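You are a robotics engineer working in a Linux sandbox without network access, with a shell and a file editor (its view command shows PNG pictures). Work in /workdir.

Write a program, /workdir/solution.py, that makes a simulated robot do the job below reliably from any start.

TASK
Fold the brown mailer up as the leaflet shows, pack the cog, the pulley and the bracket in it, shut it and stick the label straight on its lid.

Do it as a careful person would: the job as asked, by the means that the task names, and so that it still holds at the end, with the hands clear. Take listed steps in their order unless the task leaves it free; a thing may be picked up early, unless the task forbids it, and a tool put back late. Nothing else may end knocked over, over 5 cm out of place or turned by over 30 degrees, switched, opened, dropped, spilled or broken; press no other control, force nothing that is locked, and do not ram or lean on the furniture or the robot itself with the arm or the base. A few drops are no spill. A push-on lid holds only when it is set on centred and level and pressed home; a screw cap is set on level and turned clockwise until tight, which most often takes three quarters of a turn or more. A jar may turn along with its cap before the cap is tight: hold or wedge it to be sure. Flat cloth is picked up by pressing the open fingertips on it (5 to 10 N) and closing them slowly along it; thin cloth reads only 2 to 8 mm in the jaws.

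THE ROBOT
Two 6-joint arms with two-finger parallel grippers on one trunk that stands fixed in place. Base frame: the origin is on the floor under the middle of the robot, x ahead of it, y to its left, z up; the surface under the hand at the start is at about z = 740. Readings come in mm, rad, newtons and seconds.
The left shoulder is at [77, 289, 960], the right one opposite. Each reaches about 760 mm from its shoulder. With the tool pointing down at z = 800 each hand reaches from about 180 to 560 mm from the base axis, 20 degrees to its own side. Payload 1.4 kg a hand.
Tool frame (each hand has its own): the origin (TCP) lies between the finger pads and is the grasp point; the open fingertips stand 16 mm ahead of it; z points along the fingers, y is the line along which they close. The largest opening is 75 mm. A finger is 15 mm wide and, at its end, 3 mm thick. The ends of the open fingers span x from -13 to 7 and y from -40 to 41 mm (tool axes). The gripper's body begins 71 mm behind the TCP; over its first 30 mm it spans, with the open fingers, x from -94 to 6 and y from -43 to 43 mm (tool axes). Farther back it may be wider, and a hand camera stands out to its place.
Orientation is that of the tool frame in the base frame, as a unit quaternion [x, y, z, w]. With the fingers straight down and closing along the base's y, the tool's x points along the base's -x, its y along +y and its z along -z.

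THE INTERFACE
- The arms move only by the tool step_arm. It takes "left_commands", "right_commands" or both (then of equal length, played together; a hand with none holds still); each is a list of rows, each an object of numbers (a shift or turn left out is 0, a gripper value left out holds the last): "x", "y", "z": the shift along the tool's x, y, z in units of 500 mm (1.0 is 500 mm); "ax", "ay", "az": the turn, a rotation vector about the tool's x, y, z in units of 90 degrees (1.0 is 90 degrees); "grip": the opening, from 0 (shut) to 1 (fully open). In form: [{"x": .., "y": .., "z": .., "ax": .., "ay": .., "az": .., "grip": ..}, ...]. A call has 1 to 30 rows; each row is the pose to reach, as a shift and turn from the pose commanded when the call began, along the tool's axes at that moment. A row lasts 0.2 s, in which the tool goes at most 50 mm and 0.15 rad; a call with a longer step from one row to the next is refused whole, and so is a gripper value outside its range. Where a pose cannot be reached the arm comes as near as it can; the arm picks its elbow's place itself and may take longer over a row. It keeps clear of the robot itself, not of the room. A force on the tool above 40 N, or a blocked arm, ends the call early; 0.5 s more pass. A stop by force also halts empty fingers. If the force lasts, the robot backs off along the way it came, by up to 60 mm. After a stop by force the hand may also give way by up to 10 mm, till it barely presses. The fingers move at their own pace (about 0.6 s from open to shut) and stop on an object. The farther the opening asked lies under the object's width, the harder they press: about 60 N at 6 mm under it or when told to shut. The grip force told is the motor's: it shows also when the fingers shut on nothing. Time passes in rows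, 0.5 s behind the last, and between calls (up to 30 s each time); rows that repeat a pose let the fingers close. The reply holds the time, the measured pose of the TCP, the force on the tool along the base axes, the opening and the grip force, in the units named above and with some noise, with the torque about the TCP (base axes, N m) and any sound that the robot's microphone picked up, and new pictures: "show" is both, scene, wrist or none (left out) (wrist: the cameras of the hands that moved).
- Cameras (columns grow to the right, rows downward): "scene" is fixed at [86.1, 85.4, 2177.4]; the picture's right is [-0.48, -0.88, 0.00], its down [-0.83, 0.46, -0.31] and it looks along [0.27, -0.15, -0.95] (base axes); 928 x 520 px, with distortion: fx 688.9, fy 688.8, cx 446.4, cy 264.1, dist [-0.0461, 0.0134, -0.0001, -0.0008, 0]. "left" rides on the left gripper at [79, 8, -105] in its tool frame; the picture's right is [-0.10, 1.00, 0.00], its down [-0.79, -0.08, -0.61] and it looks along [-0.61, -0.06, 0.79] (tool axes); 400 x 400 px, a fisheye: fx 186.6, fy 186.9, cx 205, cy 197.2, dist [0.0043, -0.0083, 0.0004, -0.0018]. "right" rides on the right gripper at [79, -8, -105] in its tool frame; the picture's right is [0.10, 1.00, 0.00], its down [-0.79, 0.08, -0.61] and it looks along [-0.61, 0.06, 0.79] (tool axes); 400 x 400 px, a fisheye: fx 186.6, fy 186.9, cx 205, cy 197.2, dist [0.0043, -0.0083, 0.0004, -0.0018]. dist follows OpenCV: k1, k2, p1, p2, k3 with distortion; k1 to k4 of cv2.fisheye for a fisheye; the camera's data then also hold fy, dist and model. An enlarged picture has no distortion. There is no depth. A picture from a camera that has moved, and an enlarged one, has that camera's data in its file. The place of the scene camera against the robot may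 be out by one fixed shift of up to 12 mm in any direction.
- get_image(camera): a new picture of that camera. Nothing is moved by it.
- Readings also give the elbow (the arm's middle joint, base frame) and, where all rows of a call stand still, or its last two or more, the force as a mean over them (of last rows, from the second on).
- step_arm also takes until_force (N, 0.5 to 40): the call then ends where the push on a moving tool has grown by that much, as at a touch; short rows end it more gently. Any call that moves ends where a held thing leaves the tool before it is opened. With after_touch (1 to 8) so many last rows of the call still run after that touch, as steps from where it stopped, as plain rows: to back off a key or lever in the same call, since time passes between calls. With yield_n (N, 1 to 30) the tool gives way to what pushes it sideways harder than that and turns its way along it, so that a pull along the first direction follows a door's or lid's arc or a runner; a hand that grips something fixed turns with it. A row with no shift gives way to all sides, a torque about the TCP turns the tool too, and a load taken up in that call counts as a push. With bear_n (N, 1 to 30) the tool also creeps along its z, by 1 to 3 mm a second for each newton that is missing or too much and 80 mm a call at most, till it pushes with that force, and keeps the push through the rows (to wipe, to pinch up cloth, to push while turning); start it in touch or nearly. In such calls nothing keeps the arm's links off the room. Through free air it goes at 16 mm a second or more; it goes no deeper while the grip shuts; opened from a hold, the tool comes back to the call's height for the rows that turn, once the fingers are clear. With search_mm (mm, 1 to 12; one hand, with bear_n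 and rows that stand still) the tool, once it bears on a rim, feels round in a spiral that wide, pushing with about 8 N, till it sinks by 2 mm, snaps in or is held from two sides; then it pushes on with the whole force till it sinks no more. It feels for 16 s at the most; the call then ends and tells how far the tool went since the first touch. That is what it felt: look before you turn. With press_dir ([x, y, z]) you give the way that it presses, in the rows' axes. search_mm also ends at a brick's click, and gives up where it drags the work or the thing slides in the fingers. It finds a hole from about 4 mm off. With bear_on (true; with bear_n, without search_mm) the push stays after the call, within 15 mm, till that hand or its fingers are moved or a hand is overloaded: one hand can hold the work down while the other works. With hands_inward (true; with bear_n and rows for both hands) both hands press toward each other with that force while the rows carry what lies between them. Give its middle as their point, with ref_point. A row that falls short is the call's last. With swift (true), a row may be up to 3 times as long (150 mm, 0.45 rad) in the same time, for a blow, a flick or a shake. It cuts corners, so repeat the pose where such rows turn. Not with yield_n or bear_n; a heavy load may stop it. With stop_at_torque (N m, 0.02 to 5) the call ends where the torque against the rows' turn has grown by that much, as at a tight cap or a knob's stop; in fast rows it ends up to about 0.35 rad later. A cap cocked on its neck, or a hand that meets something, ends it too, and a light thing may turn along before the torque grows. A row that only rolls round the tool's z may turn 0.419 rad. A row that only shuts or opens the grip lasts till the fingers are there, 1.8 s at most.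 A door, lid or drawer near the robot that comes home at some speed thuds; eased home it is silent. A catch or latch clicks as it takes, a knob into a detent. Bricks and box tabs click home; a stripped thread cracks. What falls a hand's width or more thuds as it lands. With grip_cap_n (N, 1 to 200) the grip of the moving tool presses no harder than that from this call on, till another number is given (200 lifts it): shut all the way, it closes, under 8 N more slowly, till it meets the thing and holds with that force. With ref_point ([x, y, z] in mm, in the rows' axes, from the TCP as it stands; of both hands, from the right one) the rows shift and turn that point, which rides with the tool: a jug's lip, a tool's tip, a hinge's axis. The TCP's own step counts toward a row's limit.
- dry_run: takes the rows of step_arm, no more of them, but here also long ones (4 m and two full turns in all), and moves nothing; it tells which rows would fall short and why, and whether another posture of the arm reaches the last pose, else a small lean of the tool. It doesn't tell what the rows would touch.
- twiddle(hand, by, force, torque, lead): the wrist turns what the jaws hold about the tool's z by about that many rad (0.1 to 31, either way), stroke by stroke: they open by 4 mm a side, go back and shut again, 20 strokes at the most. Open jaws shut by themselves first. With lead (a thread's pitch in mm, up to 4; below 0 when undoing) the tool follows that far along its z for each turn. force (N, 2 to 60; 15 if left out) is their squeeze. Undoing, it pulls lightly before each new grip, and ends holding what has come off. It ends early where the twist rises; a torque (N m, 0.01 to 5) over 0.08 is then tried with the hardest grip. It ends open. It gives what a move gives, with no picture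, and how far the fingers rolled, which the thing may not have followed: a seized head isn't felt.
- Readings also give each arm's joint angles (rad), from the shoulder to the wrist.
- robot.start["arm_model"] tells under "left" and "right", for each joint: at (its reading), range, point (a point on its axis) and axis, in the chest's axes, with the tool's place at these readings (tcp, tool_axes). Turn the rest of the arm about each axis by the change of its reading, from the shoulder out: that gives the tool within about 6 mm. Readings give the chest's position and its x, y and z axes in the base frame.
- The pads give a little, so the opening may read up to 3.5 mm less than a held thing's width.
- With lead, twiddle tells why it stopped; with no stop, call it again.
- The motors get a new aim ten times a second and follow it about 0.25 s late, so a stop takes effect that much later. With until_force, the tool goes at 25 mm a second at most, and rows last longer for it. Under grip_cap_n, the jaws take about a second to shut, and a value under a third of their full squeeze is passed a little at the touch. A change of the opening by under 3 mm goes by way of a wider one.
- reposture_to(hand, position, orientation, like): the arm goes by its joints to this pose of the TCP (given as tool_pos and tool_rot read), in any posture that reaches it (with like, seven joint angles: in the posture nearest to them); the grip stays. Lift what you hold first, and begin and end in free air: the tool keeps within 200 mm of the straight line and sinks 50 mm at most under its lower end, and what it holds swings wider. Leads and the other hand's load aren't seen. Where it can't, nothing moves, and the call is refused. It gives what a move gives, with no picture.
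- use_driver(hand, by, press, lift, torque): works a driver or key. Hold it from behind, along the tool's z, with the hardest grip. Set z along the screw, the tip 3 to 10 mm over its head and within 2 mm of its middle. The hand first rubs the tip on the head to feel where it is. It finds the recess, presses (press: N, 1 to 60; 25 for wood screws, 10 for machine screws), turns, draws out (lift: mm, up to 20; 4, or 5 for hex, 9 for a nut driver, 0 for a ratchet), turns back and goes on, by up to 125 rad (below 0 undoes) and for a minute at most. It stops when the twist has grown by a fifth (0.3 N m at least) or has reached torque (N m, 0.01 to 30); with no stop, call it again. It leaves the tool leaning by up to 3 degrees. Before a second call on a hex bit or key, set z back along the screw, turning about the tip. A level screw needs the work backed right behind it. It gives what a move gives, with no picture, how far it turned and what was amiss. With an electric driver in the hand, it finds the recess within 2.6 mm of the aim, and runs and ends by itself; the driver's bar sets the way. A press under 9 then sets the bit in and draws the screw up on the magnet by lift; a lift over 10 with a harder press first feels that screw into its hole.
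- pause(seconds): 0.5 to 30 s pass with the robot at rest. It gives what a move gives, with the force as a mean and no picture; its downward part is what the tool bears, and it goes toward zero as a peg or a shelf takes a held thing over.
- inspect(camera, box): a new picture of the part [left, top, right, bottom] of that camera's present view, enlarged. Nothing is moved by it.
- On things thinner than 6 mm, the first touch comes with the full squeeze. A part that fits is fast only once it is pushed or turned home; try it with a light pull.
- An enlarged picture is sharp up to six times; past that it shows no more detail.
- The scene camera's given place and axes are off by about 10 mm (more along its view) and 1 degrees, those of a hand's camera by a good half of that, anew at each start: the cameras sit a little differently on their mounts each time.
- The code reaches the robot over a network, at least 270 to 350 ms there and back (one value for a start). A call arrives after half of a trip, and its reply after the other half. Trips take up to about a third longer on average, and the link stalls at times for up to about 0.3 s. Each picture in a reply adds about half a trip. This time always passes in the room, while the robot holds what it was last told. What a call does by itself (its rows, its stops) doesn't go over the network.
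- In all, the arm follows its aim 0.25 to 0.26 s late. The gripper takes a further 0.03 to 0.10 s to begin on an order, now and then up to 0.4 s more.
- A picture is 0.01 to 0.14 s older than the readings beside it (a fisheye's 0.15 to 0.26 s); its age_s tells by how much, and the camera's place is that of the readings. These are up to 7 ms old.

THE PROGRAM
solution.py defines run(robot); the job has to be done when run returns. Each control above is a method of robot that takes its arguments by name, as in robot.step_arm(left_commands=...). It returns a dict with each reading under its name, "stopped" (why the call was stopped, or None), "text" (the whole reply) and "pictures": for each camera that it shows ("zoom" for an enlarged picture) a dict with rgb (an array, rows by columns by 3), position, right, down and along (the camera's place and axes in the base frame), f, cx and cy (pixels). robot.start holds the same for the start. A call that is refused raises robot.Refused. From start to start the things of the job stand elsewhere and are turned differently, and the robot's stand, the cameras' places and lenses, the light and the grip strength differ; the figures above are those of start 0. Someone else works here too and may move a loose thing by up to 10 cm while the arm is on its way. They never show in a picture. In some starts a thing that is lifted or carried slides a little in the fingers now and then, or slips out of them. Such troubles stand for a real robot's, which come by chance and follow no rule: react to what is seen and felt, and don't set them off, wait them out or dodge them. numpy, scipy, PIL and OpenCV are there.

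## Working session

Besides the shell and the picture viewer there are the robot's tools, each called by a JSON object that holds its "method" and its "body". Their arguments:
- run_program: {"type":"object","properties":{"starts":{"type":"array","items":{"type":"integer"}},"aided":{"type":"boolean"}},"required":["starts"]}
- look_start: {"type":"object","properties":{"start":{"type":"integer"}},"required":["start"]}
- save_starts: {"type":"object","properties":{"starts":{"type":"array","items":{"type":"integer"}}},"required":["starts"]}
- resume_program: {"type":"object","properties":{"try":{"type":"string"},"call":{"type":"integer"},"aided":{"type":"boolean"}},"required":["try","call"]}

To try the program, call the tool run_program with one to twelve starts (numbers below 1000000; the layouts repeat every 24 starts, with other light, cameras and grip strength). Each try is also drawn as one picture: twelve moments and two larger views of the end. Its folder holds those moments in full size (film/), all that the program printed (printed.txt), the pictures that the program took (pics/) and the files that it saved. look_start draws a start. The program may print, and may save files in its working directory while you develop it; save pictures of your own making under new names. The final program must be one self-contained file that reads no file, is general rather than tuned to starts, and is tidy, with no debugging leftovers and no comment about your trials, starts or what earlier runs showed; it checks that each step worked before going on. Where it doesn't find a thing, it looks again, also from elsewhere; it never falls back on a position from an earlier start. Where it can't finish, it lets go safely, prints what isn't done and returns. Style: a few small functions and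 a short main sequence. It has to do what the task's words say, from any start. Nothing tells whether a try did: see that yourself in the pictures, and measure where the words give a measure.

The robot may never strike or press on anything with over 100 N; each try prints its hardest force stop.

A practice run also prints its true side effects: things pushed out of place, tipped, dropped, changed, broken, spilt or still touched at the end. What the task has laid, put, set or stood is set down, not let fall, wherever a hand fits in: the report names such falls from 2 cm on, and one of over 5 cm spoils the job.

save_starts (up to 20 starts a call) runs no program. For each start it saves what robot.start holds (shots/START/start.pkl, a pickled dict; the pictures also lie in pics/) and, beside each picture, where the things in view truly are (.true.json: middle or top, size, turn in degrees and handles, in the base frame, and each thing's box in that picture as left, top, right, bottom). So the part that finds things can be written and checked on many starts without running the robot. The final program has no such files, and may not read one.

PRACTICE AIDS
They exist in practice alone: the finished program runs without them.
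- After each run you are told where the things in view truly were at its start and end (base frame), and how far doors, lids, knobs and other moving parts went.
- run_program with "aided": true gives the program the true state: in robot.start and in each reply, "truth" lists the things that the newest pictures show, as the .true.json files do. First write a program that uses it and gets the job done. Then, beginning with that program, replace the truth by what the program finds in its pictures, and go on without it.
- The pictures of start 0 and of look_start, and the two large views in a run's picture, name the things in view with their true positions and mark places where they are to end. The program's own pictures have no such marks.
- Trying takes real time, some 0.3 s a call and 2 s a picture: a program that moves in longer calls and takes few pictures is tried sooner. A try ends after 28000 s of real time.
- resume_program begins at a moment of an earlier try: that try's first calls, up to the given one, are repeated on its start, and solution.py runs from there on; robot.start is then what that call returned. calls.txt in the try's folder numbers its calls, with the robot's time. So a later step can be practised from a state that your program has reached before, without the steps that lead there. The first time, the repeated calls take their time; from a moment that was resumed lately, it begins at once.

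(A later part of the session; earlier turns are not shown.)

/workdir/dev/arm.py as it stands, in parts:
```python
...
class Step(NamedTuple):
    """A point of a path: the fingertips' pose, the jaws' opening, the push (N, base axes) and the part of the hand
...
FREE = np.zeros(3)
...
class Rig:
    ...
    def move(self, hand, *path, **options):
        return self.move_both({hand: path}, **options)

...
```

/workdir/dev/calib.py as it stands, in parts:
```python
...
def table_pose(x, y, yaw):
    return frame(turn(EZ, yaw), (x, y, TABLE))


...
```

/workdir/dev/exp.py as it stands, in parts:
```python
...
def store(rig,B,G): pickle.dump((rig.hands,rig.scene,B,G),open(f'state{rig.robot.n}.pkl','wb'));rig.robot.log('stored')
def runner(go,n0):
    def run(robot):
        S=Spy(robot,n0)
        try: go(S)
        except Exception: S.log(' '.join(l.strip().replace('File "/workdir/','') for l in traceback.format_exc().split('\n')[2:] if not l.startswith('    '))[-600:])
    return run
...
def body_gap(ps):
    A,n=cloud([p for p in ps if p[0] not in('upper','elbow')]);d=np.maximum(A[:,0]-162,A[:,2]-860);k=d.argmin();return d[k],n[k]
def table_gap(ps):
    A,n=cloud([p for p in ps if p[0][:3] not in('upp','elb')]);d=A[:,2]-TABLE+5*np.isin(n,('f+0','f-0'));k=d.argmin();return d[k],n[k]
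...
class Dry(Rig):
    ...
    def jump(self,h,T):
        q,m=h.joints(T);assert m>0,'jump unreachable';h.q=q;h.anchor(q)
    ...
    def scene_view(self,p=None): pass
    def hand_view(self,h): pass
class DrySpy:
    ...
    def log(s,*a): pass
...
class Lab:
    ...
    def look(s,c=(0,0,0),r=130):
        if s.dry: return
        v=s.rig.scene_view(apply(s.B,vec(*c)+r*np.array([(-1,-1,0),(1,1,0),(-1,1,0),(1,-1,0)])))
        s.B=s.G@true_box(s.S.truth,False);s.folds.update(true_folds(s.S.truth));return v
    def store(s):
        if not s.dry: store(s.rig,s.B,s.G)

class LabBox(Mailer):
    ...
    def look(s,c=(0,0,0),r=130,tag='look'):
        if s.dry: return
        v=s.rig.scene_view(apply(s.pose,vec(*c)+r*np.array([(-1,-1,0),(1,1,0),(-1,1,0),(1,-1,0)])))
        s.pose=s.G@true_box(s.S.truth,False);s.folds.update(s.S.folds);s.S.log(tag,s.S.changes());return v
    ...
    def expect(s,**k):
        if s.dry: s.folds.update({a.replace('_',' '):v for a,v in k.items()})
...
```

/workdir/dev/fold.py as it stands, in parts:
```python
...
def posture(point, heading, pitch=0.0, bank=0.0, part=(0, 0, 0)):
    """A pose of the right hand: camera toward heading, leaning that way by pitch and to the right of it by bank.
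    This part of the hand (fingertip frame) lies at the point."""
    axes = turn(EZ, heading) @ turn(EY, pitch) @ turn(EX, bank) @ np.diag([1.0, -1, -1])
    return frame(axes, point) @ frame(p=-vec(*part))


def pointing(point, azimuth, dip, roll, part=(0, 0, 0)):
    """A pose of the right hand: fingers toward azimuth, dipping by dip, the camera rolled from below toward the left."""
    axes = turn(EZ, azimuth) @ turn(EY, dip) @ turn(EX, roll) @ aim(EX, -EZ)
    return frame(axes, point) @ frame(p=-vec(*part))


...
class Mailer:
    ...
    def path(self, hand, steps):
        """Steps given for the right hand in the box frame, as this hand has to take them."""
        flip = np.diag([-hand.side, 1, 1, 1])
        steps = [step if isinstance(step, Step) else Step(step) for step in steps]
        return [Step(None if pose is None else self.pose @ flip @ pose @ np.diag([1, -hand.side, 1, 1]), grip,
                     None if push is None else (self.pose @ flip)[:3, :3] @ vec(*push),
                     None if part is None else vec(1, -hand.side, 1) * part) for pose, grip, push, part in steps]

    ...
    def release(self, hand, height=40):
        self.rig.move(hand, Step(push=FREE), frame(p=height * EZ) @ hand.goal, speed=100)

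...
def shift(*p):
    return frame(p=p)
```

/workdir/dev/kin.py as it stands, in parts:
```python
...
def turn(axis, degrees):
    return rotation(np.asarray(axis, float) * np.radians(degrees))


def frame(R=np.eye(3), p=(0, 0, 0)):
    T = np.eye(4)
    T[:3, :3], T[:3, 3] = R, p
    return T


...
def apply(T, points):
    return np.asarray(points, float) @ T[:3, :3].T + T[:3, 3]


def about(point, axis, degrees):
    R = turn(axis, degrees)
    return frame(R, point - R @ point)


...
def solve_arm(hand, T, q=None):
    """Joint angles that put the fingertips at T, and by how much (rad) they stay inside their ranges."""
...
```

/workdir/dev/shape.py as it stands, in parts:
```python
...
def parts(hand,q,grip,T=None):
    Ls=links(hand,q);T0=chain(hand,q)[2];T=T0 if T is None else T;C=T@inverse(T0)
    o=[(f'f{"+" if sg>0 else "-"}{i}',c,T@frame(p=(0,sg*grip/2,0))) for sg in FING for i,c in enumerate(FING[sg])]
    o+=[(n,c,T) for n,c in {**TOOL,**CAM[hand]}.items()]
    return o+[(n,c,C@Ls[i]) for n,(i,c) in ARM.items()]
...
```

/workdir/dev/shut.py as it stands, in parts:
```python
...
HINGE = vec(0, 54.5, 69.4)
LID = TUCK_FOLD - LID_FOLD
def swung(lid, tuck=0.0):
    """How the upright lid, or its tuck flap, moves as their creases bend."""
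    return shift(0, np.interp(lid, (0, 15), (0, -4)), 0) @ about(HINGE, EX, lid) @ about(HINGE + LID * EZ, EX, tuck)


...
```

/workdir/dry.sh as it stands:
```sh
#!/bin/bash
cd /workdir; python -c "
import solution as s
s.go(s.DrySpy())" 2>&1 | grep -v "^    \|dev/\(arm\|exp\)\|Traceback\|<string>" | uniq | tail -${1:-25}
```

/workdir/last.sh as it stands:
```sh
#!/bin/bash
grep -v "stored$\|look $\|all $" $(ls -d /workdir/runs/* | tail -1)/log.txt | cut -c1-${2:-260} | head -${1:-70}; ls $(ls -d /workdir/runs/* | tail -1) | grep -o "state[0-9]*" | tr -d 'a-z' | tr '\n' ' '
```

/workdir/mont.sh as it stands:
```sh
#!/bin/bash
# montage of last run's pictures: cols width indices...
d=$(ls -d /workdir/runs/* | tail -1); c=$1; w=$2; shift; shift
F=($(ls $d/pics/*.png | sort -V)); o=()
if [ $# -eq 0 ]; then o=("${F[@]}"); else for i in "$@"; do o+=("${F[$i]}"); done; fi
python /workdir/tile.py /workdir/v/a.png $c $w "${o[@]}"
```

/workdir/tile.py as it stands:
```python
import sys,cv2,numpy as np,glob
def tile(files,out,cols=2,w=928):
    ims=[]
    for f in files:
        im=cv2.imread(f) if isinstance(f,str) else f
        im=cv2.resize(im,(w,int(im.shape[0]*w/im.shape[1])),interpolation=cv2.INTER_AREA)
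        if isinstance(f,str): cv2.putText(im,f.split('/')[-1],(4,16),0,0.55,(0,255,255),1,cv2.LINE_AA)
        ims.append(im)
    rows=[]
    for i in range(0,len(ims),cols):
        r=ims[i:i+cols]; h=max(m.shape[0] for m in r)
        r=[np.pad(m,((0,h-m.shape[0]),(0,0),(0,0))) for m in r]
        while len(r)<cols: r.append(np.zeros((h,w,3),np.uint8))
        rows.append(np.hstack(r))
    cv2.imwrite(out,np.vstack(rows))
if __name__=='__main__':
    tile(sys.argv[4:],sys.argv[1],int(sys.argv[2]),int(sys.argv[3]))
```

```bash
cd /workdir; cat dev/cam.py dev/calib.py dev/dbg.py dev/shape.py
```

```text
from box import *

# ---------------------------------------------------------------- pictures
class View:
    """A picture with its lens and the pose of its camera."""

    def __init__(self, picture, pose=None):
        self.rgb = picture['rgb'].astype(np.float32)
        self.focal = vec(picture['f'], picture.get('fy', picture['f']))
        self.centre = vec(picture['cx'], picture['cy'])
        self.dist = np.asarray(picture.get('dist', np.zeros(5)), float)
        self.fisheye = picture.get('model') == 'fisheye'
        axes = np.column_stack([picture[k] for k in ('right', 'down', 'along')])
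        self.pose = frame(Rot.from_matrix(axes).as_matrix(), picture['position']) if pose is None else pose

    def project(self, points, pose=None):
        p = apply(inverse(self.pose if pose is None else pose), points)
        k = self.dist
        if self.fisheye:
            r = np.hypot(p[..., 0], p[..., 1]) + 1e-9
            a = np.arctan2(r, p[..., 2])
            a2 = np.minimum(a * a, 1.8)
            xy = p[..., :2] * (a * (1 + a2 * (k[0] + a2 * (k[1] + a2 * (k[2] + a2 * k[3])))) / r)[..., None]
        else:
            x, y = p[..., 0] / p[..., 2], p[..., 1] / p[..., 2]
            r2 = np.minimum(x * x + y * y, 3.0)
            s = 1 + r2 * (k[0] + r2 * (k[1] + r2 * k[4]))
            xy = np.stack([x * s + 2 * k[2] * x * y + k[3] * (r2 + 2 * x * x),
                           y * s + k[2] * (r2 + 2 * y * y) + 2 * k[3] * x * y], -1)
        return xy * self.focal + self.centre

    def holds(self, pixels, margin=3):
        size = vec(*self.rgb.shape[1::-1])
        inside = np.all((pixels >= margin) & (pixels <= size - 1 - margin), -1)
        if self.fisheye:
            inside &= np.linalg.norm(pixels - self.centre, axis=-1) < size[0] / 2 - margin
        return inside

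    def chroma(self, blur=0.8):
        log = np.log(cv2.GaussianBlur(self.rgb, (0, 0), blur) + 4)
        return log[..., :2] - log[..., 1:]


def sample(image, pixels):
    return cv2.remap(image, np.float32(pixels), None, cv2.INTER_LINEAR, borderMode=cv2.BORDER_REPLICATE)


def across(view, points, along, outward):
    """Pixels of edge points, and the picture's directions across the edge, pointing outward."""
    at = view.project(points)
    t = view.project(points + 0.5 * along) - at
    n = unit(np.column_stack([t[:, 1], -t[:, 0]]) + 1e-9)
    sign = np.sign(np.sum(n * (view.project(points + 0.5 * outward) - at), 1))
    return at, n * sign[:, None]


def step_along(score, at, normals, reach, width):
    """Where along each line a score map falls from high to low, and how clearly."""
    s = np.arange(-reach - width, reach + width + 0.01, 0.5)
    total = np.cumsum(sample(score, at[:, None] + normals[:, None] * s[None, :, None]), 1)
    w = int(2 * width)
    drop = (2 * total[:, w:-w] - total[:, :-2 * w] - total[:, 2 * w:]) / w
    return peak(drop, s[w:-w] + 0.25)


def peak(rows, s):
    i = np.clip(rows.argmax(1), 1, rows.shape[1] - 2)
    a, b, c = (rows[np.arange(len(rows)), i + d] for d in (-1, 0, 1))
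    shift = np.clip(0.5 * (a - c) / np.minimum(a - 2 * b + c, -1e-9), -1, 1)
    return s[i] + shift * (s[1] - s[0]), np.where((b >= a) & (b >= c), b, 0.0)


def sharpest(view, at, normals, reach):
    """Where along each line the colour changes most, and by how much."""
    s = np.arange(-reach - 1, reach + 1.01, 0.5)
    line = sample(view.rgb, at[:, None] + normals[:, None] * s[None, :, None])
    change = np.linalg.norm(line[:, 4:] - line[:, :-4], axis=2) / (np.linalg.norm(line.mean(1), axis=1)[:, None] + 20)
    return peak(change, s[2:-2])


def card_colour(view, box):
    grid = np.mgrid[-80:81:10, -90:200:10].reshape(2, -1).T
    pixels = view.project(apply(box, np.pad(grid, ((0, 0), (0, 1)))))
    pixels = pixels[view.holds(pixels)][None]
    lit = sample(view.rgb, pixels)[0, :, 0] > 70
    return np.median(sample(view.chroma(), pixels)[0][lit], 0)


def card_map(view, colour):
    d = (view.chroma() - colour) / vec(0.05, 0.11)
    return np.float32(1 / (1 + np.sum(d * d, -1) ** 2)) * (view.rgb[..., 0] > 35)


def blank_edges(view, box, card, reach):
    """Points of the flat blank's outline (box frame), the pixels where they show, and the edge's normals there."""
    eye = apply(inverse(box), view.pose[:3, 3])
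    far_side = np.sum((eye - RIM) * RIM_NORMALS, 1) < 0
    points = RIM + np.outer(far_side, CARD * EZ)
    outward = RIM_NORMALS @ box[:3, :3].T
    at, normals = across(view, apply(box, points), np.cross(EZ, outward), outward)
    offset, clear = step_along(card, at, normals, reach, max(3, reach // 2))
    found = at + normals * offset[:, None]
    if reach <= 4:
        offset, change = sharpest(view, found, normals, 1.5)
        found, clear = found + normals * offset[:, None], clear * (change > 0)
    beyond = sample(view.rgb, (found + 3 * normals)[None])[0]
    within = sample(view.rgb, (found - 3 * normals)[None])[0]
    good = (clear > 0.4) & view.holds(found, 6) & (beyond[:, 0] > 0.7 * within[:, 0])
    return points[good], found[good], normals[good]


def edge_errors(view, pose, box, edges):
    points, found, normals = edges
    return np.sum((view.project(apply(box, points), pose) - found) * normals, 1)


def place_camera(view, box, reaches=(24, 16, 12, 8, 6, 4, 3, 3)):
    """Move the view's camera till the flat blank at this pose fits the picture. Gives the edges that agree."""
    first = view.pose
    for reach in reaches:
        edges = blank_edges(view, box, card_map(view, card_colour(view, box)), reach)
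        def errors(six):
            return np.r_[edge_errors(view, first @ nudge(six), box, edges) / (reach / 8), six / vec(8, 8, 8, .08, .08, .08)]
        start = inverse(first) @ view.pose
        fit = least_squares(errors, np.r_[start[:3, 3], rotvec(start[:3, :3])], loss='cauchy', x_scale=vec(1, 1, 1, .005, .005, .005))
        view.pose = first @ nudge(fit.x)
    agree = np.abs(edge_errors(view, view.pose, box, edges)) < 1.2
    return tuple(e[agree] for e in edges)
from arm import *

# ---------------------------------------------------------------- calibration
FINGER_ENDS = np.array([(5.5, -38.7, -0.4), (5.5, 38.7, -0.4)])


def table_pose(x, y, yaw):
    return frame(turn(EZ, yaw), (x, y, TABLE))


def yaw_of(T):
    return np.degrees(np.arctan2(T[1, 0], T[0, 0]))


def finger_ends(view):
    """Pixels of the ends of the two open fingers, in a view posed in the frame of the fingertips."""
    grey = cv2.GaussianBlur(view.rgb[..., 0], (0, 0), 0.7)
    found = []
    for end in FINGER_ENDS:
        at, root = view.project([end, end + vec(0, np.sign(end[1]) * 6, -45)])
        size = np.linalg.norm(at - root)
        rows, columns = np.indices(grey.shape)
        pixels = np.stack([columns, rows], -1)
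        near = np.linalg.norm(pixels - at, axis=-1) < size
        dark, light = np.percentile(grey[near], (3, 60))
        _, parts, stats, _ = cv2.connectedComponentsWithStats(np.uint8(near & (grey < (dark + light) / 2)))
        finger = pixels[parts == 1 + stats[1:, cv2.CC_STAT_AREA].argmax()]
        way = (at - root) / size
        reach = finger @ way
        last = finger[reach > reach.max() - size / 12].mean(0)
        found.append(last + way * (reach.max() + 0.4 - last @ way))
    return np.array(found)


def see_fingers(rig, hand):
    """An enlarged view of the open fingertips, its pose against the hand's camera, and their pixels in it."""
    whole = rig.robot.get_image(camera=hand.name)['pictures'][hand.name]
    u, v = View(whole, hand.mount).project(FINGER_ENDS).mean(0)
    zoom = View(rig.robot.inspect(camera=hand.name, box=[int(x) for x in (u - 72, v - 72, u + 72, v + 72)])['pictures']['zoom'])
    swing = frame(View(whole).pose[:3, :3].T @ zoom.pose[:3, :3])
    zoom.pose = hand.mount @ swing
    return zoom, swing, finger_ends(zoom)


def fit_arms(hands, sights, fingers, box):
    """Fit both arms' errors and the blank's pose to the camera poses seen against the blank, and to the fingertips."""
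    size = ERROR_SPREAD.size
    loads = {hand: [gravity_torques(hand.name, q) for q, _ in sights[hand]] for hand in hands}
    known = {}

    def tips_for(hand, errors):
        key = (hand.name, errors[:4].tobytes())
        if key not in known:
            known[key] = [true_tips(hand.name, q, errors, load) for (q, _), load in zip(sights[hand], loads[hand])]
        return known[key]

    def unpack(x):
        errors = [x[3 + i * size:3 + (i + 1) * size].reshape(ERROR_SPREAD.shape) * ERROR_SPREAD for i in range(len(hands))]
        return box @ frame(turn(EZ, x[2]), (x[0], x[1], 0)), errors

    def residuals(x):
        blank, all_errors = unpack(x)
        out = [x[3:]]
        for hand, errors in zip(hands, all_errors):
            mount = hand.mount @ nudge(errors[4])
            for tips, (_, camera) in zip(tips_for(hand, errors), sights[hand]):
                gap = inverse(tips) @ blank @ camera @ inverse(mount)
                out += [gap[:3, 3] / 0.7, rotvec(gap[:3, :3]) / 0.003]
            view, swing, pixels = fingers[hand]
            out.append((view.project(FINGER_ENDS, mount @ swing) - pixels).ravel() / view.focal[0] / 0.002)
        return np.concatenate(out)

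    fit = least_squares(residuals, np.zeros(3 + len(hands) * size), loss='soft_l1', f_scale=2, max_nfev=15)
    blank, all_errors = unpack(fit.x)
    for hand, errors in zip(hands, all_errors):
        hand.errors = errors
    return blank, fit.fun[len(hands) * size:]
from cam import *
import json,pickle,os,sys
np.set_printoptions(precision=2,suppress=True,linewidth=200)
NAMES={'front wall':'front','back wall':'back','lid':'lid','tuck flap':'tuck'}
for s in HANDS: NAMES.update({f'{s} front ear':f'{s} front ear',f'{s} back ear':f'{s} back ear',f'{s} outer wall':f'{s} outer',f'{s} wall top':f'{s} top',f'{s} inner wall':f'{s} inner',f'{s} lid wing':f'{s} wing'})
PIV={'front':(0,-51.5),'back':(0,51.5),'lid':(0,119.5),'tuck':(0,219.3)}
for sg,s in ((-1,'left'),(1,'right')): PIV.update({f'{s} front ear':(sg*89.9,-86.3),f'{s} back ear':(sg*89.9,86.3),f'{s} outer':(sg*93.2,0),f'{s} top':(sg*161.3,0),f'{s} inner':(sg*168.1,0),f'{s} wing':(sg*82.1,167.7)})
def true_folds(truth):
    return {NAMES[t['name'][13:]]:t['now'] for t in truth if 'now' in t and t['name'].startswith('brown')}
def true_box(truth,flat=True):
    m=[t for t in truth if t['name']=='brown mailer'][0]
    A=[(0,0)];B=[m['centre'][:2]]
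    for t in truth:
        if 'pivot' in t and t['name'].startswith('brown'):
            n=NAMES[t['name'][13:]]
            if flat or PANELS[n][0]=='floor': A.append(PIV[n]);B.append(t['pivot'][:2])
    A=np.pad(np.array(A,float),((0,0),(0,1)));B=np.array(B)
    f=lambda x:frame(turn(EZ,x[2]),(x[0],x[1],TABLE))
    r=least_squares(lambda x:np.r_[(apply(f(x),A)[:,:2]-B).ravel(),x[2]-m['yaw']],[*m['centre'][:2],m['yaw']])
    return f(r.x)
def xyyaw(B): return np.r_[B[:2,3],np.degrees(np.arctan2(B[1,0],B[0,0]))]
def draw_box(view,box,folds={},s=2,im=None,col=(0,255,255)):
    if im is None: im=cv2.resize(view.rgb[...,::-1].astype(np.uint8),None,fx=s,fy=s,interpolation=cv2.INTER_CUBIC)
    F=panel_frames(folds)
    for n,p in PANELS.items():
        o=p[3]; pts=np.vstack([a+np.linspace(0,1,8)[:,None]*(b-a) for a,b in zip(o,np.roll(o,-1,0))])
        px=view.project(apply(box@F[n],np.c_[pts,np.full(len(pts),CARD/2)]))
        cv2.polylines(im,[np.int32(((px+.5)*s-.5)*16)],True,col,1,cv2.LINE_AA,4)
    return im

class Spy:
    """wraps the robot: counts calls, logs"""
    def __init__(s,robot,n0=0):
        s._r=robot; s.start=robot.start; s.Refused=robot.Refused; s.n=n0; s.last=robot.start; s.truth=robot.start.get('truth',[])
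        s.folds={};s.told={}
        s.f=open('log.txt','a'); s.full=open('full.txt','a')
    def __getattr__(s,name):
        def call(**kw):
            r=getattr(s._r,name)(**kw); s.n+=1; s.last=r
            if 'truth' in r: s.truth=r['truth'];s.folds.update(true_folds(s.truth))
            s.full.write(f'#{s.n} {name} '+str({k:(len(v) if 'commands' in k else v) for k,v in kw.items()})+'\n'+r['text']+'\n'+s.state()+'\n'); s.full.flush()
            if r.get('stopped'):
                s.log('STOP',r['stopped'].split(';')[0][11:].replace(' (the readings are from after the stop)',''));s.stops=s.__dict__.get('stops',0)+('left the tool' not in r['stopped'])
                assert s.stops<5,'too many stops'
            for l in r['text'].split('\n'):
                if 'sound' in l or 'heard' in l or 'click' in l or 'leant' in l or 'out of reach' in l: s.log(l.replace('out of reach, approached as far as the arm can','OOR'))
            return r
        return call
    def state(s):
        m=[t for t in s.truth if t['name']=='brown mailer']
        ab=lambda k:''.join(w[0] for w in k.split()).upper() if ' ' in k else k
        return (f"box{[int(x) for x in m[0]['centre']]} {m[0]['yaw']:.0f} t{m[0]['tilt']:.0f} " if m else '')+' '.join(f'{ab(k)}={v:.0f}' for k,v in sorted(true_folds(s.truth).items()) if abs(v)>.5)
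    def changes(s):
        m=[t for t in s.truth if t['name']=='brown mailer']
        ab=lambda k:''.join(w[0] for w in k.split()).upper() if ' ' in k else k
        now={ab(k):v for k,v in s.folds.items()}
        if m: now.update(X=m[0]['centre'][0],Y=m[0]['centre'][1],Z=m[0]['centre'][2]-741,yaw=m[0]['yaw'],tilt=m[0]['tilt'])
        ch={k:v for k,v in now.items() if abs(v-s.told.get(k,0))>1.2};s.told.update(ch)
        return ' '.join(f'{k}={v:.0f}' for k,v in sorted(ch.items()))
    def log(s,*a):
        print(f'#{s.n}',*a,file=s.f,flush=True)
from dbg import *
from scipy.spatial import ConvexHull, cKDTree
def boxpts(x,y,z): return np.array([(a,b,c) for a in x for b in y for c in z],float)
def cyl(a,b,r,n=12):
    a,b=vec(*a),vec(*b);M=aim(b-a,(.3,.5,.81))
    ring=np.array([M@(r*np.cos(t),r*np.sin(t),0) for t in np.arange(n)*2*np.pi/n]);return np.vstack([a+ring,b+ring])
SEC=[(0,-6,2.8),(-20,-22,7.5),(-50,-48,19),(-63,-92,26),(-75,-92,26)]
def links(hand,q):
    s=SIDE[hand];y=300*s
    joints = (((60, y, 919), -s * EZ), ((80, y, 960), EY), ((80, y, 1224), EY),((325, y, 1284), EY), ((325, y, 1210), s * EX), ((325, y, 1175), s * EZ))
    T=np.eye(4);o=[]
    for (p,a),an in zip(joints,np.degrees(q-Q_REST)):
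        T=T@about(vec(*p),a,an);o.append(T@frame(p=(0,y,0)))
    return o
class Cv:
    def __init__(s,pts,step=8):
        h=ConvexHull(pts);s.v=pts;s.tri=h.simplices;s.n=h.equations[:,:3];s.eq=np.unique(h.equations.round(5),axis=0)
        P=[]
        for t in pts[h.simplices]:
            n=int(max(np.linalg.norm(t-np.roll(t,1,0),axis=1))/step)+1
            P+=[(i*t[0]+j*t[1]+(n-i-j)*t[2])/n for i in range(n+1) for j in range(n+1-i)]
        P=np.array(P);_,i=np.unique(np.round(P/(step*.7)),axis=0,return_index=True);s.p=np.vstack([P[i],pts])
FING={sg:[Cv(np.vstack([boxpts((a[1],6),(0,sg*a[2]),(a[0],)),boxpts((b[1],6),(0,sg*b[2]),(b[0],))]),4 if a[0]==0 else 7) for a,b in zip(SEC,SEC[1:])] for sg in (-1,1)}
TOOL={'body':Cv(boxpts((-94,6),(-45,45),(-95,-75))),'motor':Cv(cyl((-44,0,-95),(-44,0,-212),29))}
CAM={h:{'cam':Cv(boxpts((73,97),(8*SIDE[h]-11,8*SIDE[h]+11),(-140,-116))),'stalk':Cv(cyl((-15,0,-130),(80,8*SIDE[h],-130),5,4))} for h in HANDS}
ARM={'j5':(3,Cv(cyl((345,0,1210),(400,0,1210),30))),'l4':(3,Cv(np.vstack([cyl((325,-32,1284),(325,32,1284),30),boxpts((365,390),(-25,25),(1235,))]))),
     'fore':(2,Cv(np.vstack([cyl((120,0,1284),(300,0,1284),28)]),14)),'elbow':(2,Cv(np.vstack([cyl((80,-45,1224),(80,45,1224),35),cyl((125,-35,1280),(125,35,1280),30)]),14)),'upper':(1,Cv(cyl((80,0,960),(80,0,1224),35),20))}
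def parts(hand,q,grip,T=None):
    Ls=links(hand,q);T0=chain(hand,q)[2];T=T0 if T is None else T;C=T@inverse(T0)
    o=[(f'f{"+" if sg>0 else "-"}{i}',c,T@frame(p=(0,sg*grip/2,0))) for sg in FING for i,c in enumerate(FING[sg])]
    o+=[(n,c,T) for n,c in {**TOOL,**CAM[hand]}.items()]
    return o+[(n,c,C@Ls[i]) for n,(i,c) in ARM.items()]
def cloud(ps): return np.vstack([apply(T,c.p) for n,c,T in ps]),np.concatenate([[n]*len(c.p) for n,c,T in ps])
def arm_gap(a,b):
    A,na=cloud(a);B,nb=cloud(b);d,i=cKDTree(A).query(B,distance_upper_bound=80);k=d.argmin()
    return (d[k],na[i[k]],nb[k]) if d[k]<80 else (80,'','')
def poly_dist(P,poly):
    a=poly;d=np.roll(poly,-1,0)-a;w=P[:,None]-a;t=np.clip((w*d).sum(2)/np.maximum((d*d).sum(1),1e-9),0,1)
    dist=np.linalg.norm(w-t[...,None]*d,axis=2).min(1)
    cr=((a[:,1]>P[:,None,1])!=(a[:,1]+d[:,1]>P[:,None,1]))&(w[...,0]<d[:,0]*w[...,1]/np.where(d[:,1]==0,1e-9,d[:,1]))
    return np.where(cr.sum(1)%2==1,0,dist)
def panel_gaps(ps,B,folds,touch=()):
    A,n=cloud([p for p in ps if p[0] not in('upper','elbow')]);A=apply(inverse(B),A);Fr=panel_frames(folds);out=[]
    tip=np.isin(n,('f+0','f-0'));fing=np.char.startswith(n,'f+')|np.char.startswith(n,'f-')
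    for k,p in PANELS.items():
        Q=apply(inverse(Fr[k]),A);Q[:,2]-=CARD/2;lo,hi=p[3].min(0)-30,p[3].max(0)+30
        m=(np.abs(Q[:,2])<30)&np.all((Q[:,:2]>lo)&(Q[:,:2]<hi),1)
        if k in touch: m&=~tip
        if k+'!' in touch: m&=~fing
        if abs(Fr[k][2,2]-1)<1e-3 and abs(Fr[k][2,3])<1: continue
        if not m.any(): continue
        d=np.hypot(poly_dist(Q[m,:2],p[3]),Q[m,2])-CARD/2+(8 if k in touch else 0);i=d.argmin();out.append((d[i],f'{n[m][i]}~{k}'))
    return out
```

View /workdir/v/tables.png

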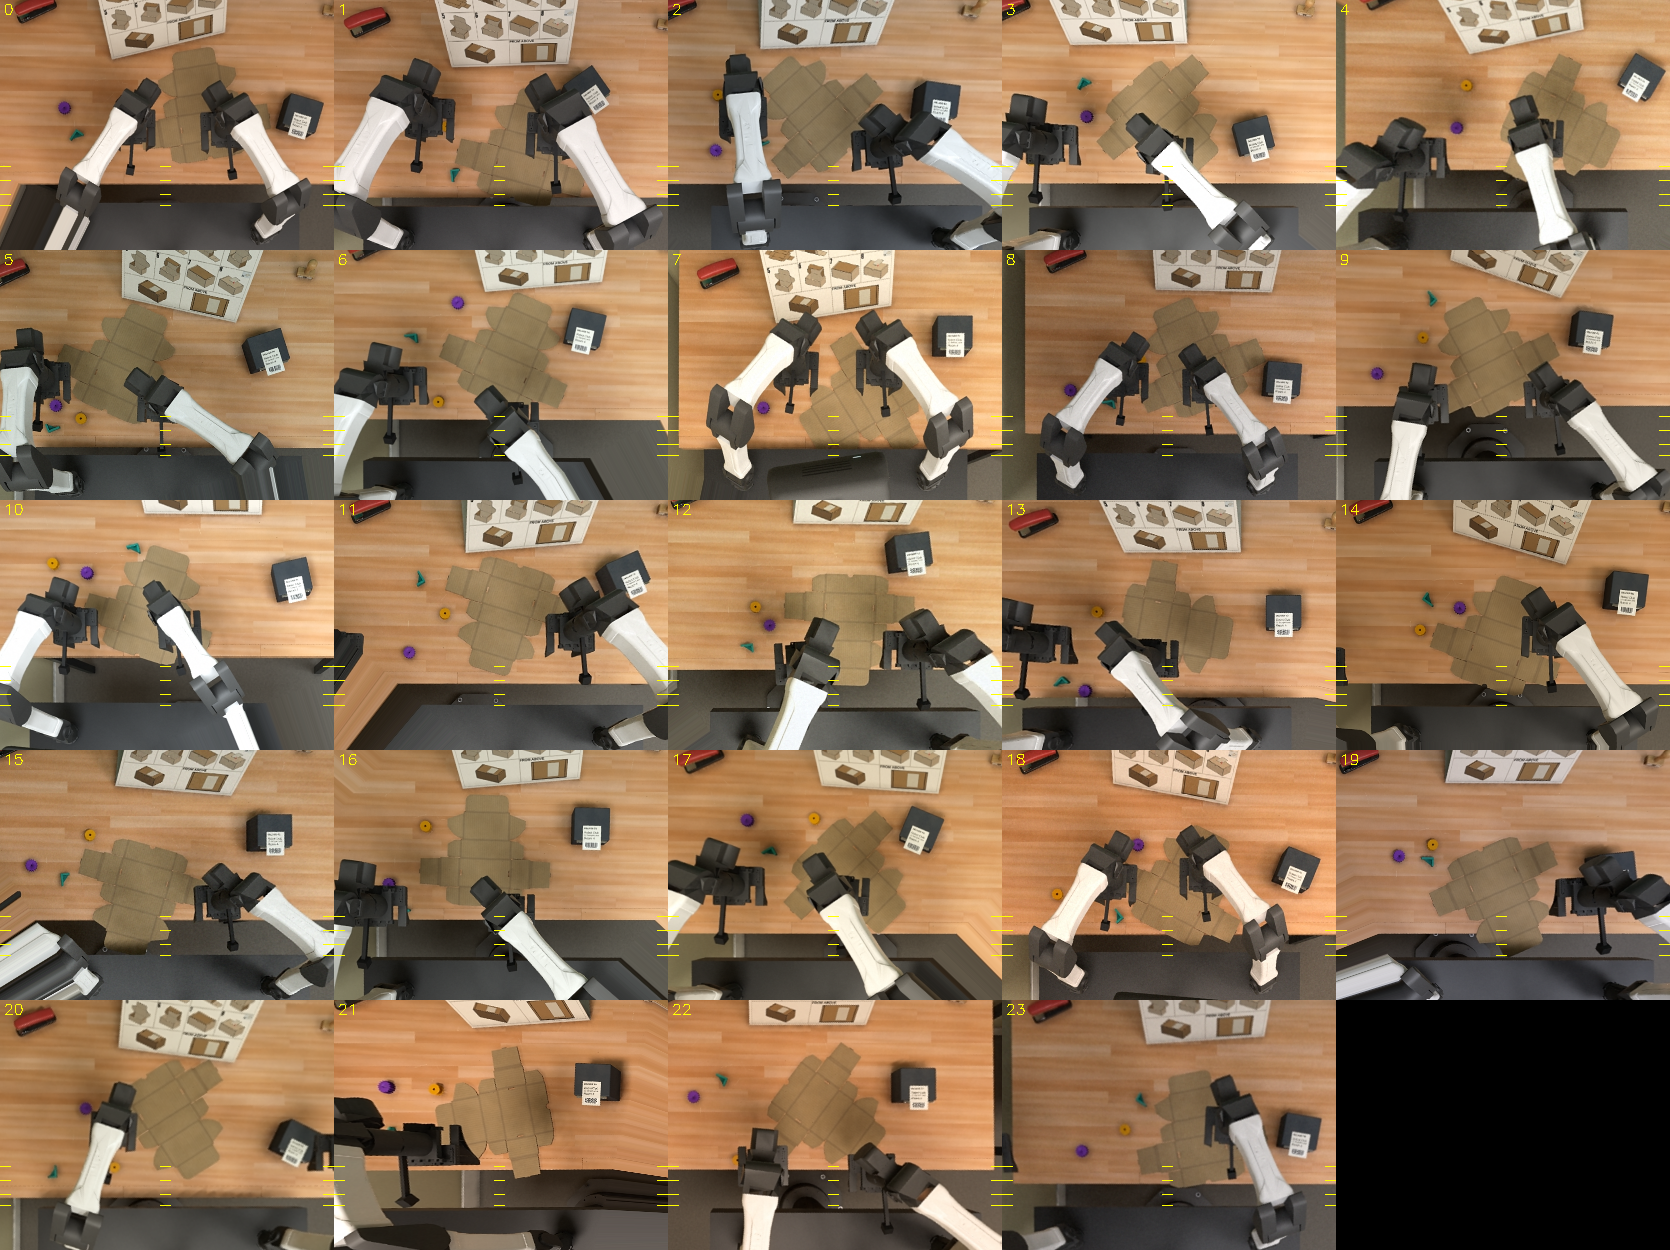

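```bash
cd /workdir; python -c "
import json,glob
for s in range(24):
    T={}
    for f in glob.glob(f'shots/{s}/pics/*.true.json'):
        d=json.load(open(f))
        for t in (d if isinstance(d,list) else d['things']): T[t['name']]=t
    if s==14:
        for k,t in T.items():
            if 'brown mailer' not in k or k=='brown mailer': print(t)
    l=[t for k,t in T.items() if 'label' in k]
    m=T['brown mailer'];lf=[t for k,t in T.items() if 'leaf' in k]
    print(s,'box',[round(x) for x in m['centre'][:2]],round(m['yaw']),'|',[([round(x) for x in t['centre'][:2]],round(t['yaw'])) for t in l+lf],[[round(x) for x in T[k]['centre'][:2]] for k in T if any(w in k for w in('cog','pulley','bracket'))])
"
```

```text
0 box [445, -136] -81 | [([429, -450], -106)] [[510, 370], [349, 250], [406, 326]]
1 box [298, -69] -105 | [([519, -320], -55)] [[435, 305], [444, 194], [269, 163]]
2 box [448, 29] -48 | [([474, -330], -98)] [[357, 429], [554, 421], [391, 264]]
3 box [515, 59] 132 | [([358, -309], -75)] [[479, 294], [322, 489], [592, 302]]
4 box [478, -143] 155 | [([571, -465], -121)] [[440, 164], [592, 128], [358, 361]]
5 box [427, 176] -114 | [([478, -354], -72)] [[339, 399], [293, 308], [265, 411]]
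6 box [466, -8] -113 | [([558, -283], -103)] [[709, 154], [354, 224], [581, 324]]
7 box [384, -142] 32 | [([523, -407], -90)] [[332, 258], [402, 312], [500, 81]]
8 box [449, -118] -66 | [([378, -393], -95)] [[393, 354], [503, 102], [340, 217]]
9 box [455, 23] -62 | [([557, -295], -97)] [[456, 450], [584, 287], [723, 263]]
10 box [452, 72] -108 | [([551, -453], -78)] [[636, 287], [670, 410], [719, 119]]
11 box [553, -33] 73 | [([568, -432], -66)] [[350, 332], [489, 204], [615, 300]]
12 box [514, -51] 88 | [([650, -249], -82)] [[449, 238], [515, 289], [366, 318]]
13 box [449, 54] 170 | [([438, -410], -90)] [[214, 297], [497, 253], [240, 381]]
{'name': 'brown mailer', 'centre': [342.0, 29.0, 741.0], 'size': [186.0, 103.0, 3.0], 'yaw': -108.0, 'tilt': 0, 'foot_top_z': [740.0, 743.0], 'box': [23, 168, 77, 211]}
{'name': 'cog', 'centre': [511.0, 156.0, 748.0], 'size': [43.0, 43.0, 16.0], 'yaw': -55.0, 'tilt': 0, 'foot_top_z': [740.0, 756.0], 'box': [96, 225, 111, 239]}
{'name': 'pulley', 'centre': [432.0, 298.0, 748.0], 'size': [38.0, 36.0, 16.0], 'yaw': 138.0, 'tilt': 0, 'foot_top_z': [740.0, 756.0], 'box': [126, 201, 143, 215]}
{'name': 'bracket', 'centre': [541.0, 264.0, 748.0], 'size': [44.0, 32.0, 16.0], 'yaw': -125.0, 'tilt': 0, 'foot_top_z': [740.0, 756.0]}
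{'name': 'label', 'centre': [510.0, -414.0, 815.0], 'size': [60.0, 80.0, 0.0], 'yaw': -96.0, 'tilt': 0, 'foot_top_z': [815.0, 816.0], 'box': [2, 238, 17, 253]}
14 box [342, 29] -108 | [([510, -414], -96)] [[511, 156], [432, 298], [541, 264]]
15 box [440, 84] 75 | [([543, -345], -90)] [[484, 491], [593, 281], [434, 369]]
16 box [458, 58] -92 | [([567, -311], -91)] [[418, 403], [625, 269], [310, 348]]
17 box [487, -11] 135 | [([559, -288], -113)] [[646, 313], [651, 72], [528, 234]]
18 box [351, -30] -117 | [([412, -425], -112)] [[558, 113], [380, 403], [302, 190]]
19 box [437, 35] 114 | [([417, -362], -83)] [[518, 377], [558, 257], [497, 276]]
20 box [525, 20] 123 | [([344, -419], -116), ([383, -438], -116)] [[507, 291], [298, 190], [283, 410]]
21 box [497, -53] 11 | [([545, -365], -92)] [[587, 398], [577, 224], [421, 369]]
22 box [536, 82] 143 | [([538, -260], -90)] [[551, 510], [325, 352], [612, 414]]
23 box [361, -120] -79 | [([369, -443], -100)] [[357, 314], [433, 158], [540, 93]]
```

```bash
cd /workdir; cat > lay.py <<'E'
import json,glob
LAY={}
for s in range(24):
    T={}
    for f in glob.glob(f'/workdir/shots/{s}/pics/*.true.json'):
        d=json.load(open(f))
        for t in (d if isinstance(d,list) else d['things']): T[t['name']]=t
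    LAY[s]=T
EDGE={s:187 if s in(1,5,7,20,22) else 287 if s in (6,12,15,16,21) else 337 if s in(9,10) else 237 for s in range(24)}
E
cat > t25.py <<'E'
import sys; sys.path.insert(0,'/workdir/dev')
from exp import *
from lay import *
def grasp(dip,d,roll): return shift(0,-30,0)@frame(turn(EX,-dip))@pointing(FREE,90+d,0,roll)
def score(T):
    q,m=solve_arm('right',T)
    if m<0: return m
    ps=parts('right',q,10)
    return min(m,body_gap(ps)[0]/100,table_gap(ps)[0]/100)
ds=(-45,-30,-15,0,15,30,45,60,75)
for name,F in [(f'box{X},{Y},{yw}',table_pose(X,Y,yw)@shift(21,0,76)) for X,Y,yw in((400,0,-90),(430,50,-90),(450,50,-60))]+[(s,table_pose(*LAY[s]['label']['centre'][:2],LAY[s]['label']['yaw'])@shift(0,0,75)) for s in (1,3,4,8,12,14,20,23)]:
    for roll in (90,-90):
        print(name,roll,' | '.join(' '.join(f'{max(0,score(F@grasp(dip,d,roll)))*100:2.0f}' for d in ds) for dip in (10,20,35)))
E
python t25.py
```

```text
box400,0,-90 90  0  0  0  0  0  0  0  0  0 |  0  0  0  0  3  0  0  0  0 |  0  0  0  0  1 14 16  9  0
box400,0,-90 -90  0  7  9  0  0  0  0  0  0 |  0 29 14  1  2  3  0  0  0 |  0 43 39 40 39 40 28  4  0
box430,50,-90 90  0  0  0  0  0  0  0  0  0 |  0  0  0  0 13  5  0  0  1 |  0  0  0  0  0 10 16 14  0
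box430,50,-90 -90  0  0 18  0  0  0  0  0  0 |  0  3 33 29 23 12  3  0  0 |  0  8 57 54 52 53 45 22  3
box450,50,-60 90 11  8  0  0  0  6 23 24  3 |  0 26 32 25 27 38 29 19  6 |  0 16 31 41 49 49 31 14  0
box450,50,-60 -90 21 17  7  0  0  0  0 14  4 | 27 28 22 23 25 22 30 36  0 | 31 49 67 71 63 55 46 31  0
1 90  0  0  0 35 20 13  0  0  0 |  0  9 40 54 34 28  0  0  0 | 33 51 70 74 58 48  0  0  0
1 -90  0  0  0  0  0  0  0  0  0 |  0  0  8  3  0  0  0  0  0 | 22 16  5  0  0  0  0  0  0
3 90  0  0  0  0  0  0 12  0  0 |  0  0  0  0  0  3 17  1  0 |  0  0  0  6 25 30 30 13  0
3 -90  0  0  0  0  0  0  0  6  0 |  0  0  0  0  0  0  0  0  0 |  8  0  0  0  0  0  0  0  0
4 90  6 24  4  0  0  7 22 23 10 |  0 20 33 31 30 37 28 18  8 |  0  7 25 36 44 48 30 13  0
4 -90 17 34 29 10  0  0  0 11 12 | 25 39 49 45 31 26 29 41 13 | 30 48 66 74 68 61 54 44 15
8 90  0  0  0  0  0  0 11  0  0 |  0  0  0  0  0  7 20 11  0 |  3  0  0  9 29 25 30 13  0
8 -90  0  0  0  0  0  0  0  7  0 | 19  0  0  0  0  0  0  0  0 | 30 15  0  0  0  0  0  0  0
12 90 30 18 15 20 31 34 28 12  0 | 40 47 47 52 49 39 28 17  0 | 35 45 53 59 66 48 30  0  0
12 -90 28 34 25 17 16 24 37 11  0 | 28 39 49 49 45 39 28  0  0 | 30 48 57 51 43 34 18  0  0
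14 90  0  0  0  0  0 25 18  7  0 | 16  3  4 16 38 39 26 15  0 | 39 47 47 56 66 48 30 13  0
14 -90 10  0  0  0  0  0 14  0  0 | 28 24  9  4 12 25  0  0  0 | 30 48 53 44 33 15  0  0  0
20 90  0  0  0  0  0  0  0  0  0 |  0  0  0  0  0  0  0  0  0 |  0  0  0  0  0  0  0  0  0
20 -90  9  0  0  0  0  0  0  0  0 | 21  9  0  0  0  0  0  0  0 | 30 36 10  0  0  0  0  0  0
23 90  0  0  0  0  0  0  6  0  0 |  0  0  0  0  0  0 11  0  0 |  2  0  0 16 20 18 30 13  0
23 -90  0  0  0  0  0  0  0  0  0 |  2  0  0  0  0  0  0  0  0 | 30 13  0  0  7  0  0  0  0
```

```bash
cd /workdir; cat > solution.py <<'E'
import sys; sys.path.insert(0,'/workdir/dev')
from exp import *
def go(S):
    m=LabBox(S,'/workdir/runs/071_start14/state770.pkl');rig=m.rig;L,R=rig.hands
    def on_lid(lid, force,g=50,b=20):
        p=apply(swung(lid), HINGE + (25, 2, LID - 20))
        return Step(about(p,EX,b)@posture(p, 0, 30, 0, (6, -g/2, 0)), g, -force * swung(lid)[:3, 1])
    m.expect(check=0)
    m.move(L,on_lid(60,0))
    m.move(L,on_lid(88,3),on_lid(88,3,16),Step(),Step(),on_lid(88,3),on_lid(90,5),on_lid(88,0),on_lid(55,0),speed=40)
    m.move(L,posture((200,0,200),-45,20))
    m.release(R,60);m.look()
    label=m.G@table_pose(510,-414,-96)@shift(0,0,75)
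    def lab(tag,c):
        if m.dry: return
        rig.scene_view(c+70*np.array([(-1,-1,0),(1,1,0),(-1,1,0),(1,-1,0)]))
        S.log(tag,R.opening,R.force,[{k:v for k,v in t.items() if k not in('box','name')} for t in S.truth if t['name']=='label'])
        rig.hand_view(R)
    def grasp(dip,d=30,roll=90): return shift(0,-29,0)@frame(turn(EX,-dip))@pointing(FREE,90+d,0,roll)
    g=label@grasp(35)
    rig.move(R,Step(grip=40))
    rig.jump(R,shift(0,0,40)@g@shift(0,0,-50))
    lab('before',label[:3,3]);m.store()
    rig.move(R,g@shift(0,0,-30),g,speed=60);lab('at',label[:3,3])
    rig.move(R,*SHUT,speed=60);lab('shut',label[:3,3])
    for z in (10,25,45,70,110):
        rig.move(R,label@shift(0,z*.25,z)@grasp(35),speed=40);lab(z,label[:3,3]+z*EZ)
    m.store()
run=runner(go,770)
E
./dry.sh
```

```text
(no output)
```

{"method": "resume_program", "body": {"try": "071_start14", "call": 770, "aided": true}}

```text
start 14: the program ran to its end; ended at 1146 s after 30 calls; force stops 0; side effects: post label is still touched; picture: runs/074_start14/film.png
truly, at the start (base frame, mm): brown mailer middle [342.0, 29.0, 741.0], turned -108.0 degrees; cog middle [511.0, 156.0, 748.0], turned -55.0 degrees; brown mailer inside top [346.0, 28.0, 743.0], turned -108.0 degrees; pulley middle [432.0, 298.0, 748.0], turned 138.0 degrees; bracket middle [541.0, 264.0, 748.0], turned -125.0 degrees; label middle [510.0, -414.0, 815.0], turned -96.0 degrees; brown mailer right outer wall middle [302.0, -92.0, 741.0], turned to -0.0 degrees (shut 90.0, open 0.0); brown mailer right wall top middle [290.0, -127.0, 741.0], turned to -0.0 degrees (shut 90.0, open 0.0); brown mailer right inner wall middle [279.0, -162.0, 741.0], turned to -0.0 degrees (shut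 90.0, open 0.0); brown mailer right back ear middle [387.0, -104.0, 741.0], turned to 0.0 degrees (shut 90.0, open 0.0); brown mailer right front ear middle [227.0, -51.0, 741.0], turned to -0.0 degrees (shut 90.0, open 0.0); brown mailer back wall middle [424.0, 2.0, 741.0], turned to -0.0 degrees (shut 90.0, open 0.0); brown mailer right lid wing middle [469.0, -126.0, 741.0], turned to 0.0 degrees (shut 90.0, open 0.0); brown mailer front wall middle [262.0, 56.0, 741.0], turned to 0.0 degrees (shut 90.0, open 0.0); brown mailer lid middle [503.0, -24.0, 741.0], turned to -0.0 degrees (shut 90.0, open 0.0); brown mailer left back ear middle [458.0, 110.0, 741.0], turned to 0.0 degrees (shut 90.0, open 0.0)
truly, at the end (base frame, mm): brown mailer middle [430.0, 5.0, 741.0], turned -87.0 degrees; label middle [528.0, -417.0, 908.0], turned -97.0 degrees; label feeder middle [552.0, -419.0, 777.0], turned -96.0 degrees; brown mailer left wall top middle [425.0, 95.0, 810.0], turned to 86.5 degrees (shut 90.0, open 0.0); brown mailer left lid wing middle [424.0, 87.0, 789.0], turned to 89.6 degrees (shut 90.0, open 0.0); brown mailer left outer wall middle [425.0, 98.0, 776.0], turned to 89.6 degrees (shut 90.0, open 0.0); brown mailer left inner wall middle [426.0, 91.0, 777.0], turned to 92.9 degrees (shut 90.0, open 0.0); brown mailer left front ear middle [396.0, 93.0, 775.0], turned to 89.5 degrees (shut 90.0, open 0.0); brown mailer lid middle [430.0, 5.0, 814.0], turned to 83.4 degrees (shut 90.0, open 0.0); brown mailer tuck flap middle [381.0, 2.0, 789.0], turned to 95.6 degrees (shut 90.0, open 0.0); brown mailer front wall middle [377.0, 2.0, 775.0], turned to 88.5 degrees (shut 90.0, open 0.0); brown mailer back wall middle [480.0, 7.0, 776.0], turned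 to 91.1 degrees (shut 90.0, open 0.0); brown mailer right wall top middle [434.0, -86.0, 810.0], turned to 84.7 degrees (shut 90.0, open 0.0); brown mailer right inner wall middle [434.0, -82.0, 777.0], turned to 94.7 degrees (shut 90.0, open 0.0); brown mailer right front ear middle [404.0, -87.0, 775.0], turned to 89.4 degrees (shut 90.0, open 0.0); brown mailer right outer wall middle [434.0, -89.0, 776.0], turned to 89.6 degrees (shut 90.0, open 0.0)
truly, parts that move: brown mailer right outer wall turns from 90 (shut) to 0 (open) degrees: -0 at the start, -0 to 90 on the way, 89.6 at the end; brown mailer right wall top turns from 90 (shut) to 0 (open) degrees: -0 at the start, -0 to 84.8 on the way, 84.7 at the end; brown mailer right inner wall turns from 90 (shut) to 0 (open) degrees: -0 at the start, -0 to 94.7 on the way, 94.7 at the end; brown mailer right back ear turns from 90 (shut) to 0 (open) degrees: 0 at the start, 0 to 0 on the way, 0 at the end; brown mailer right front ear turns from 90 (shut) to 0 (open) degrees: -0 at the start, -0 to 89.6 on the way, 89.4 at the end; brown mailer back wall turns from 90 (shut) to 0 (open) degrees: -0 at the start, -0 to 91.1 on the way, 91.1 at the end; brown mailer right lid wing turns from 90 (shut) to 0 (open) degrees: 0 at the start, 0 to 89.1 on the way, 89 at the end; brown mailer front wall turns from 90 (shut) to 0 (open) degrees: 0 at the start, 0 to 88.5 on the way, 88.5 at the end
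```

```bash
cd /workdir; ./last.sh; ./mont.sh 6 300
```

```text
#775 look front=88 lid=83 tuck=96
#778 before 40.3 [-0.6  1.2  0.6] [{'centre': [510.0, -414.0, 815.0], 'size': [60.0, 80.0, 0.0], 'yaw': -96.0, 'tilt': 0, 'foot_top_z': [815.0, 816.0]}]
#781 at 40.3 [-1.3  0.3  1.4] [{'centre': [510.0, -414.0, 815.0], 'size': [60.0, 80.0, 0.0], 'yaw': -96.0, 'tilt': 0, 'foot_top_z': [815.0, 816.0]}]
#784 shut 0.2 [-0.27 -0.16  0.59] [{'centre': [512.0, -414.0, 823.0], 'size': [60.0, 80.0, 0.0], 'yaw': -97.0, 'tilt': 0, 'foot_top_z': [815.0, 830.0]}]
#787 10 0.2 [ 1.4  0.1 -1.5] [{'centre': [511.0, -414.0, 825.0], 'size': [60.0, 80.0, 0.0], 'yaw': -97.0, 'tilt': 9, 'foot_top_z': [815.0, 835.0]}]
#790 25 0.2 [ 0.1 -0.4 -1.3] [{'centre': [512.0, -414.0, 832.0], 'size': [60.0, 80.0, 0.0], 'yaw': -97.0, 'tilt': 24, 'foot_top_z': [815.0, 849.0]}]
#793 45 0.2 [-0.5  0.8 -1. ] [{'centre': [512.0, -414.0, 844.0], 'size': [60.0, 80.0, 0.0], 'yaw': -97.0, 'tilt': 40, 'foot_top_z': [819.0, 869.0]}]
#796 70 0.2 [ 0.6  0.2 -0.9] [{'centre': [518.0, -415.0, 869.0], 'size': [60.0, 80.0, 0.0], 'yaw': -97.0, 'tilt': 39, 'foot_top_z': [843.0, 894.0]}]
#799 110 0.2 [ 0.   0.3 -0.8] [{'centre': [528.0, -417.0, 907.0], 'size': [60.0, 80.0, 0.0], 'yaw': -97.0, 'tilt': 40, 'foot_top_z': [882.0, 933.0]}]
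779 800 
```

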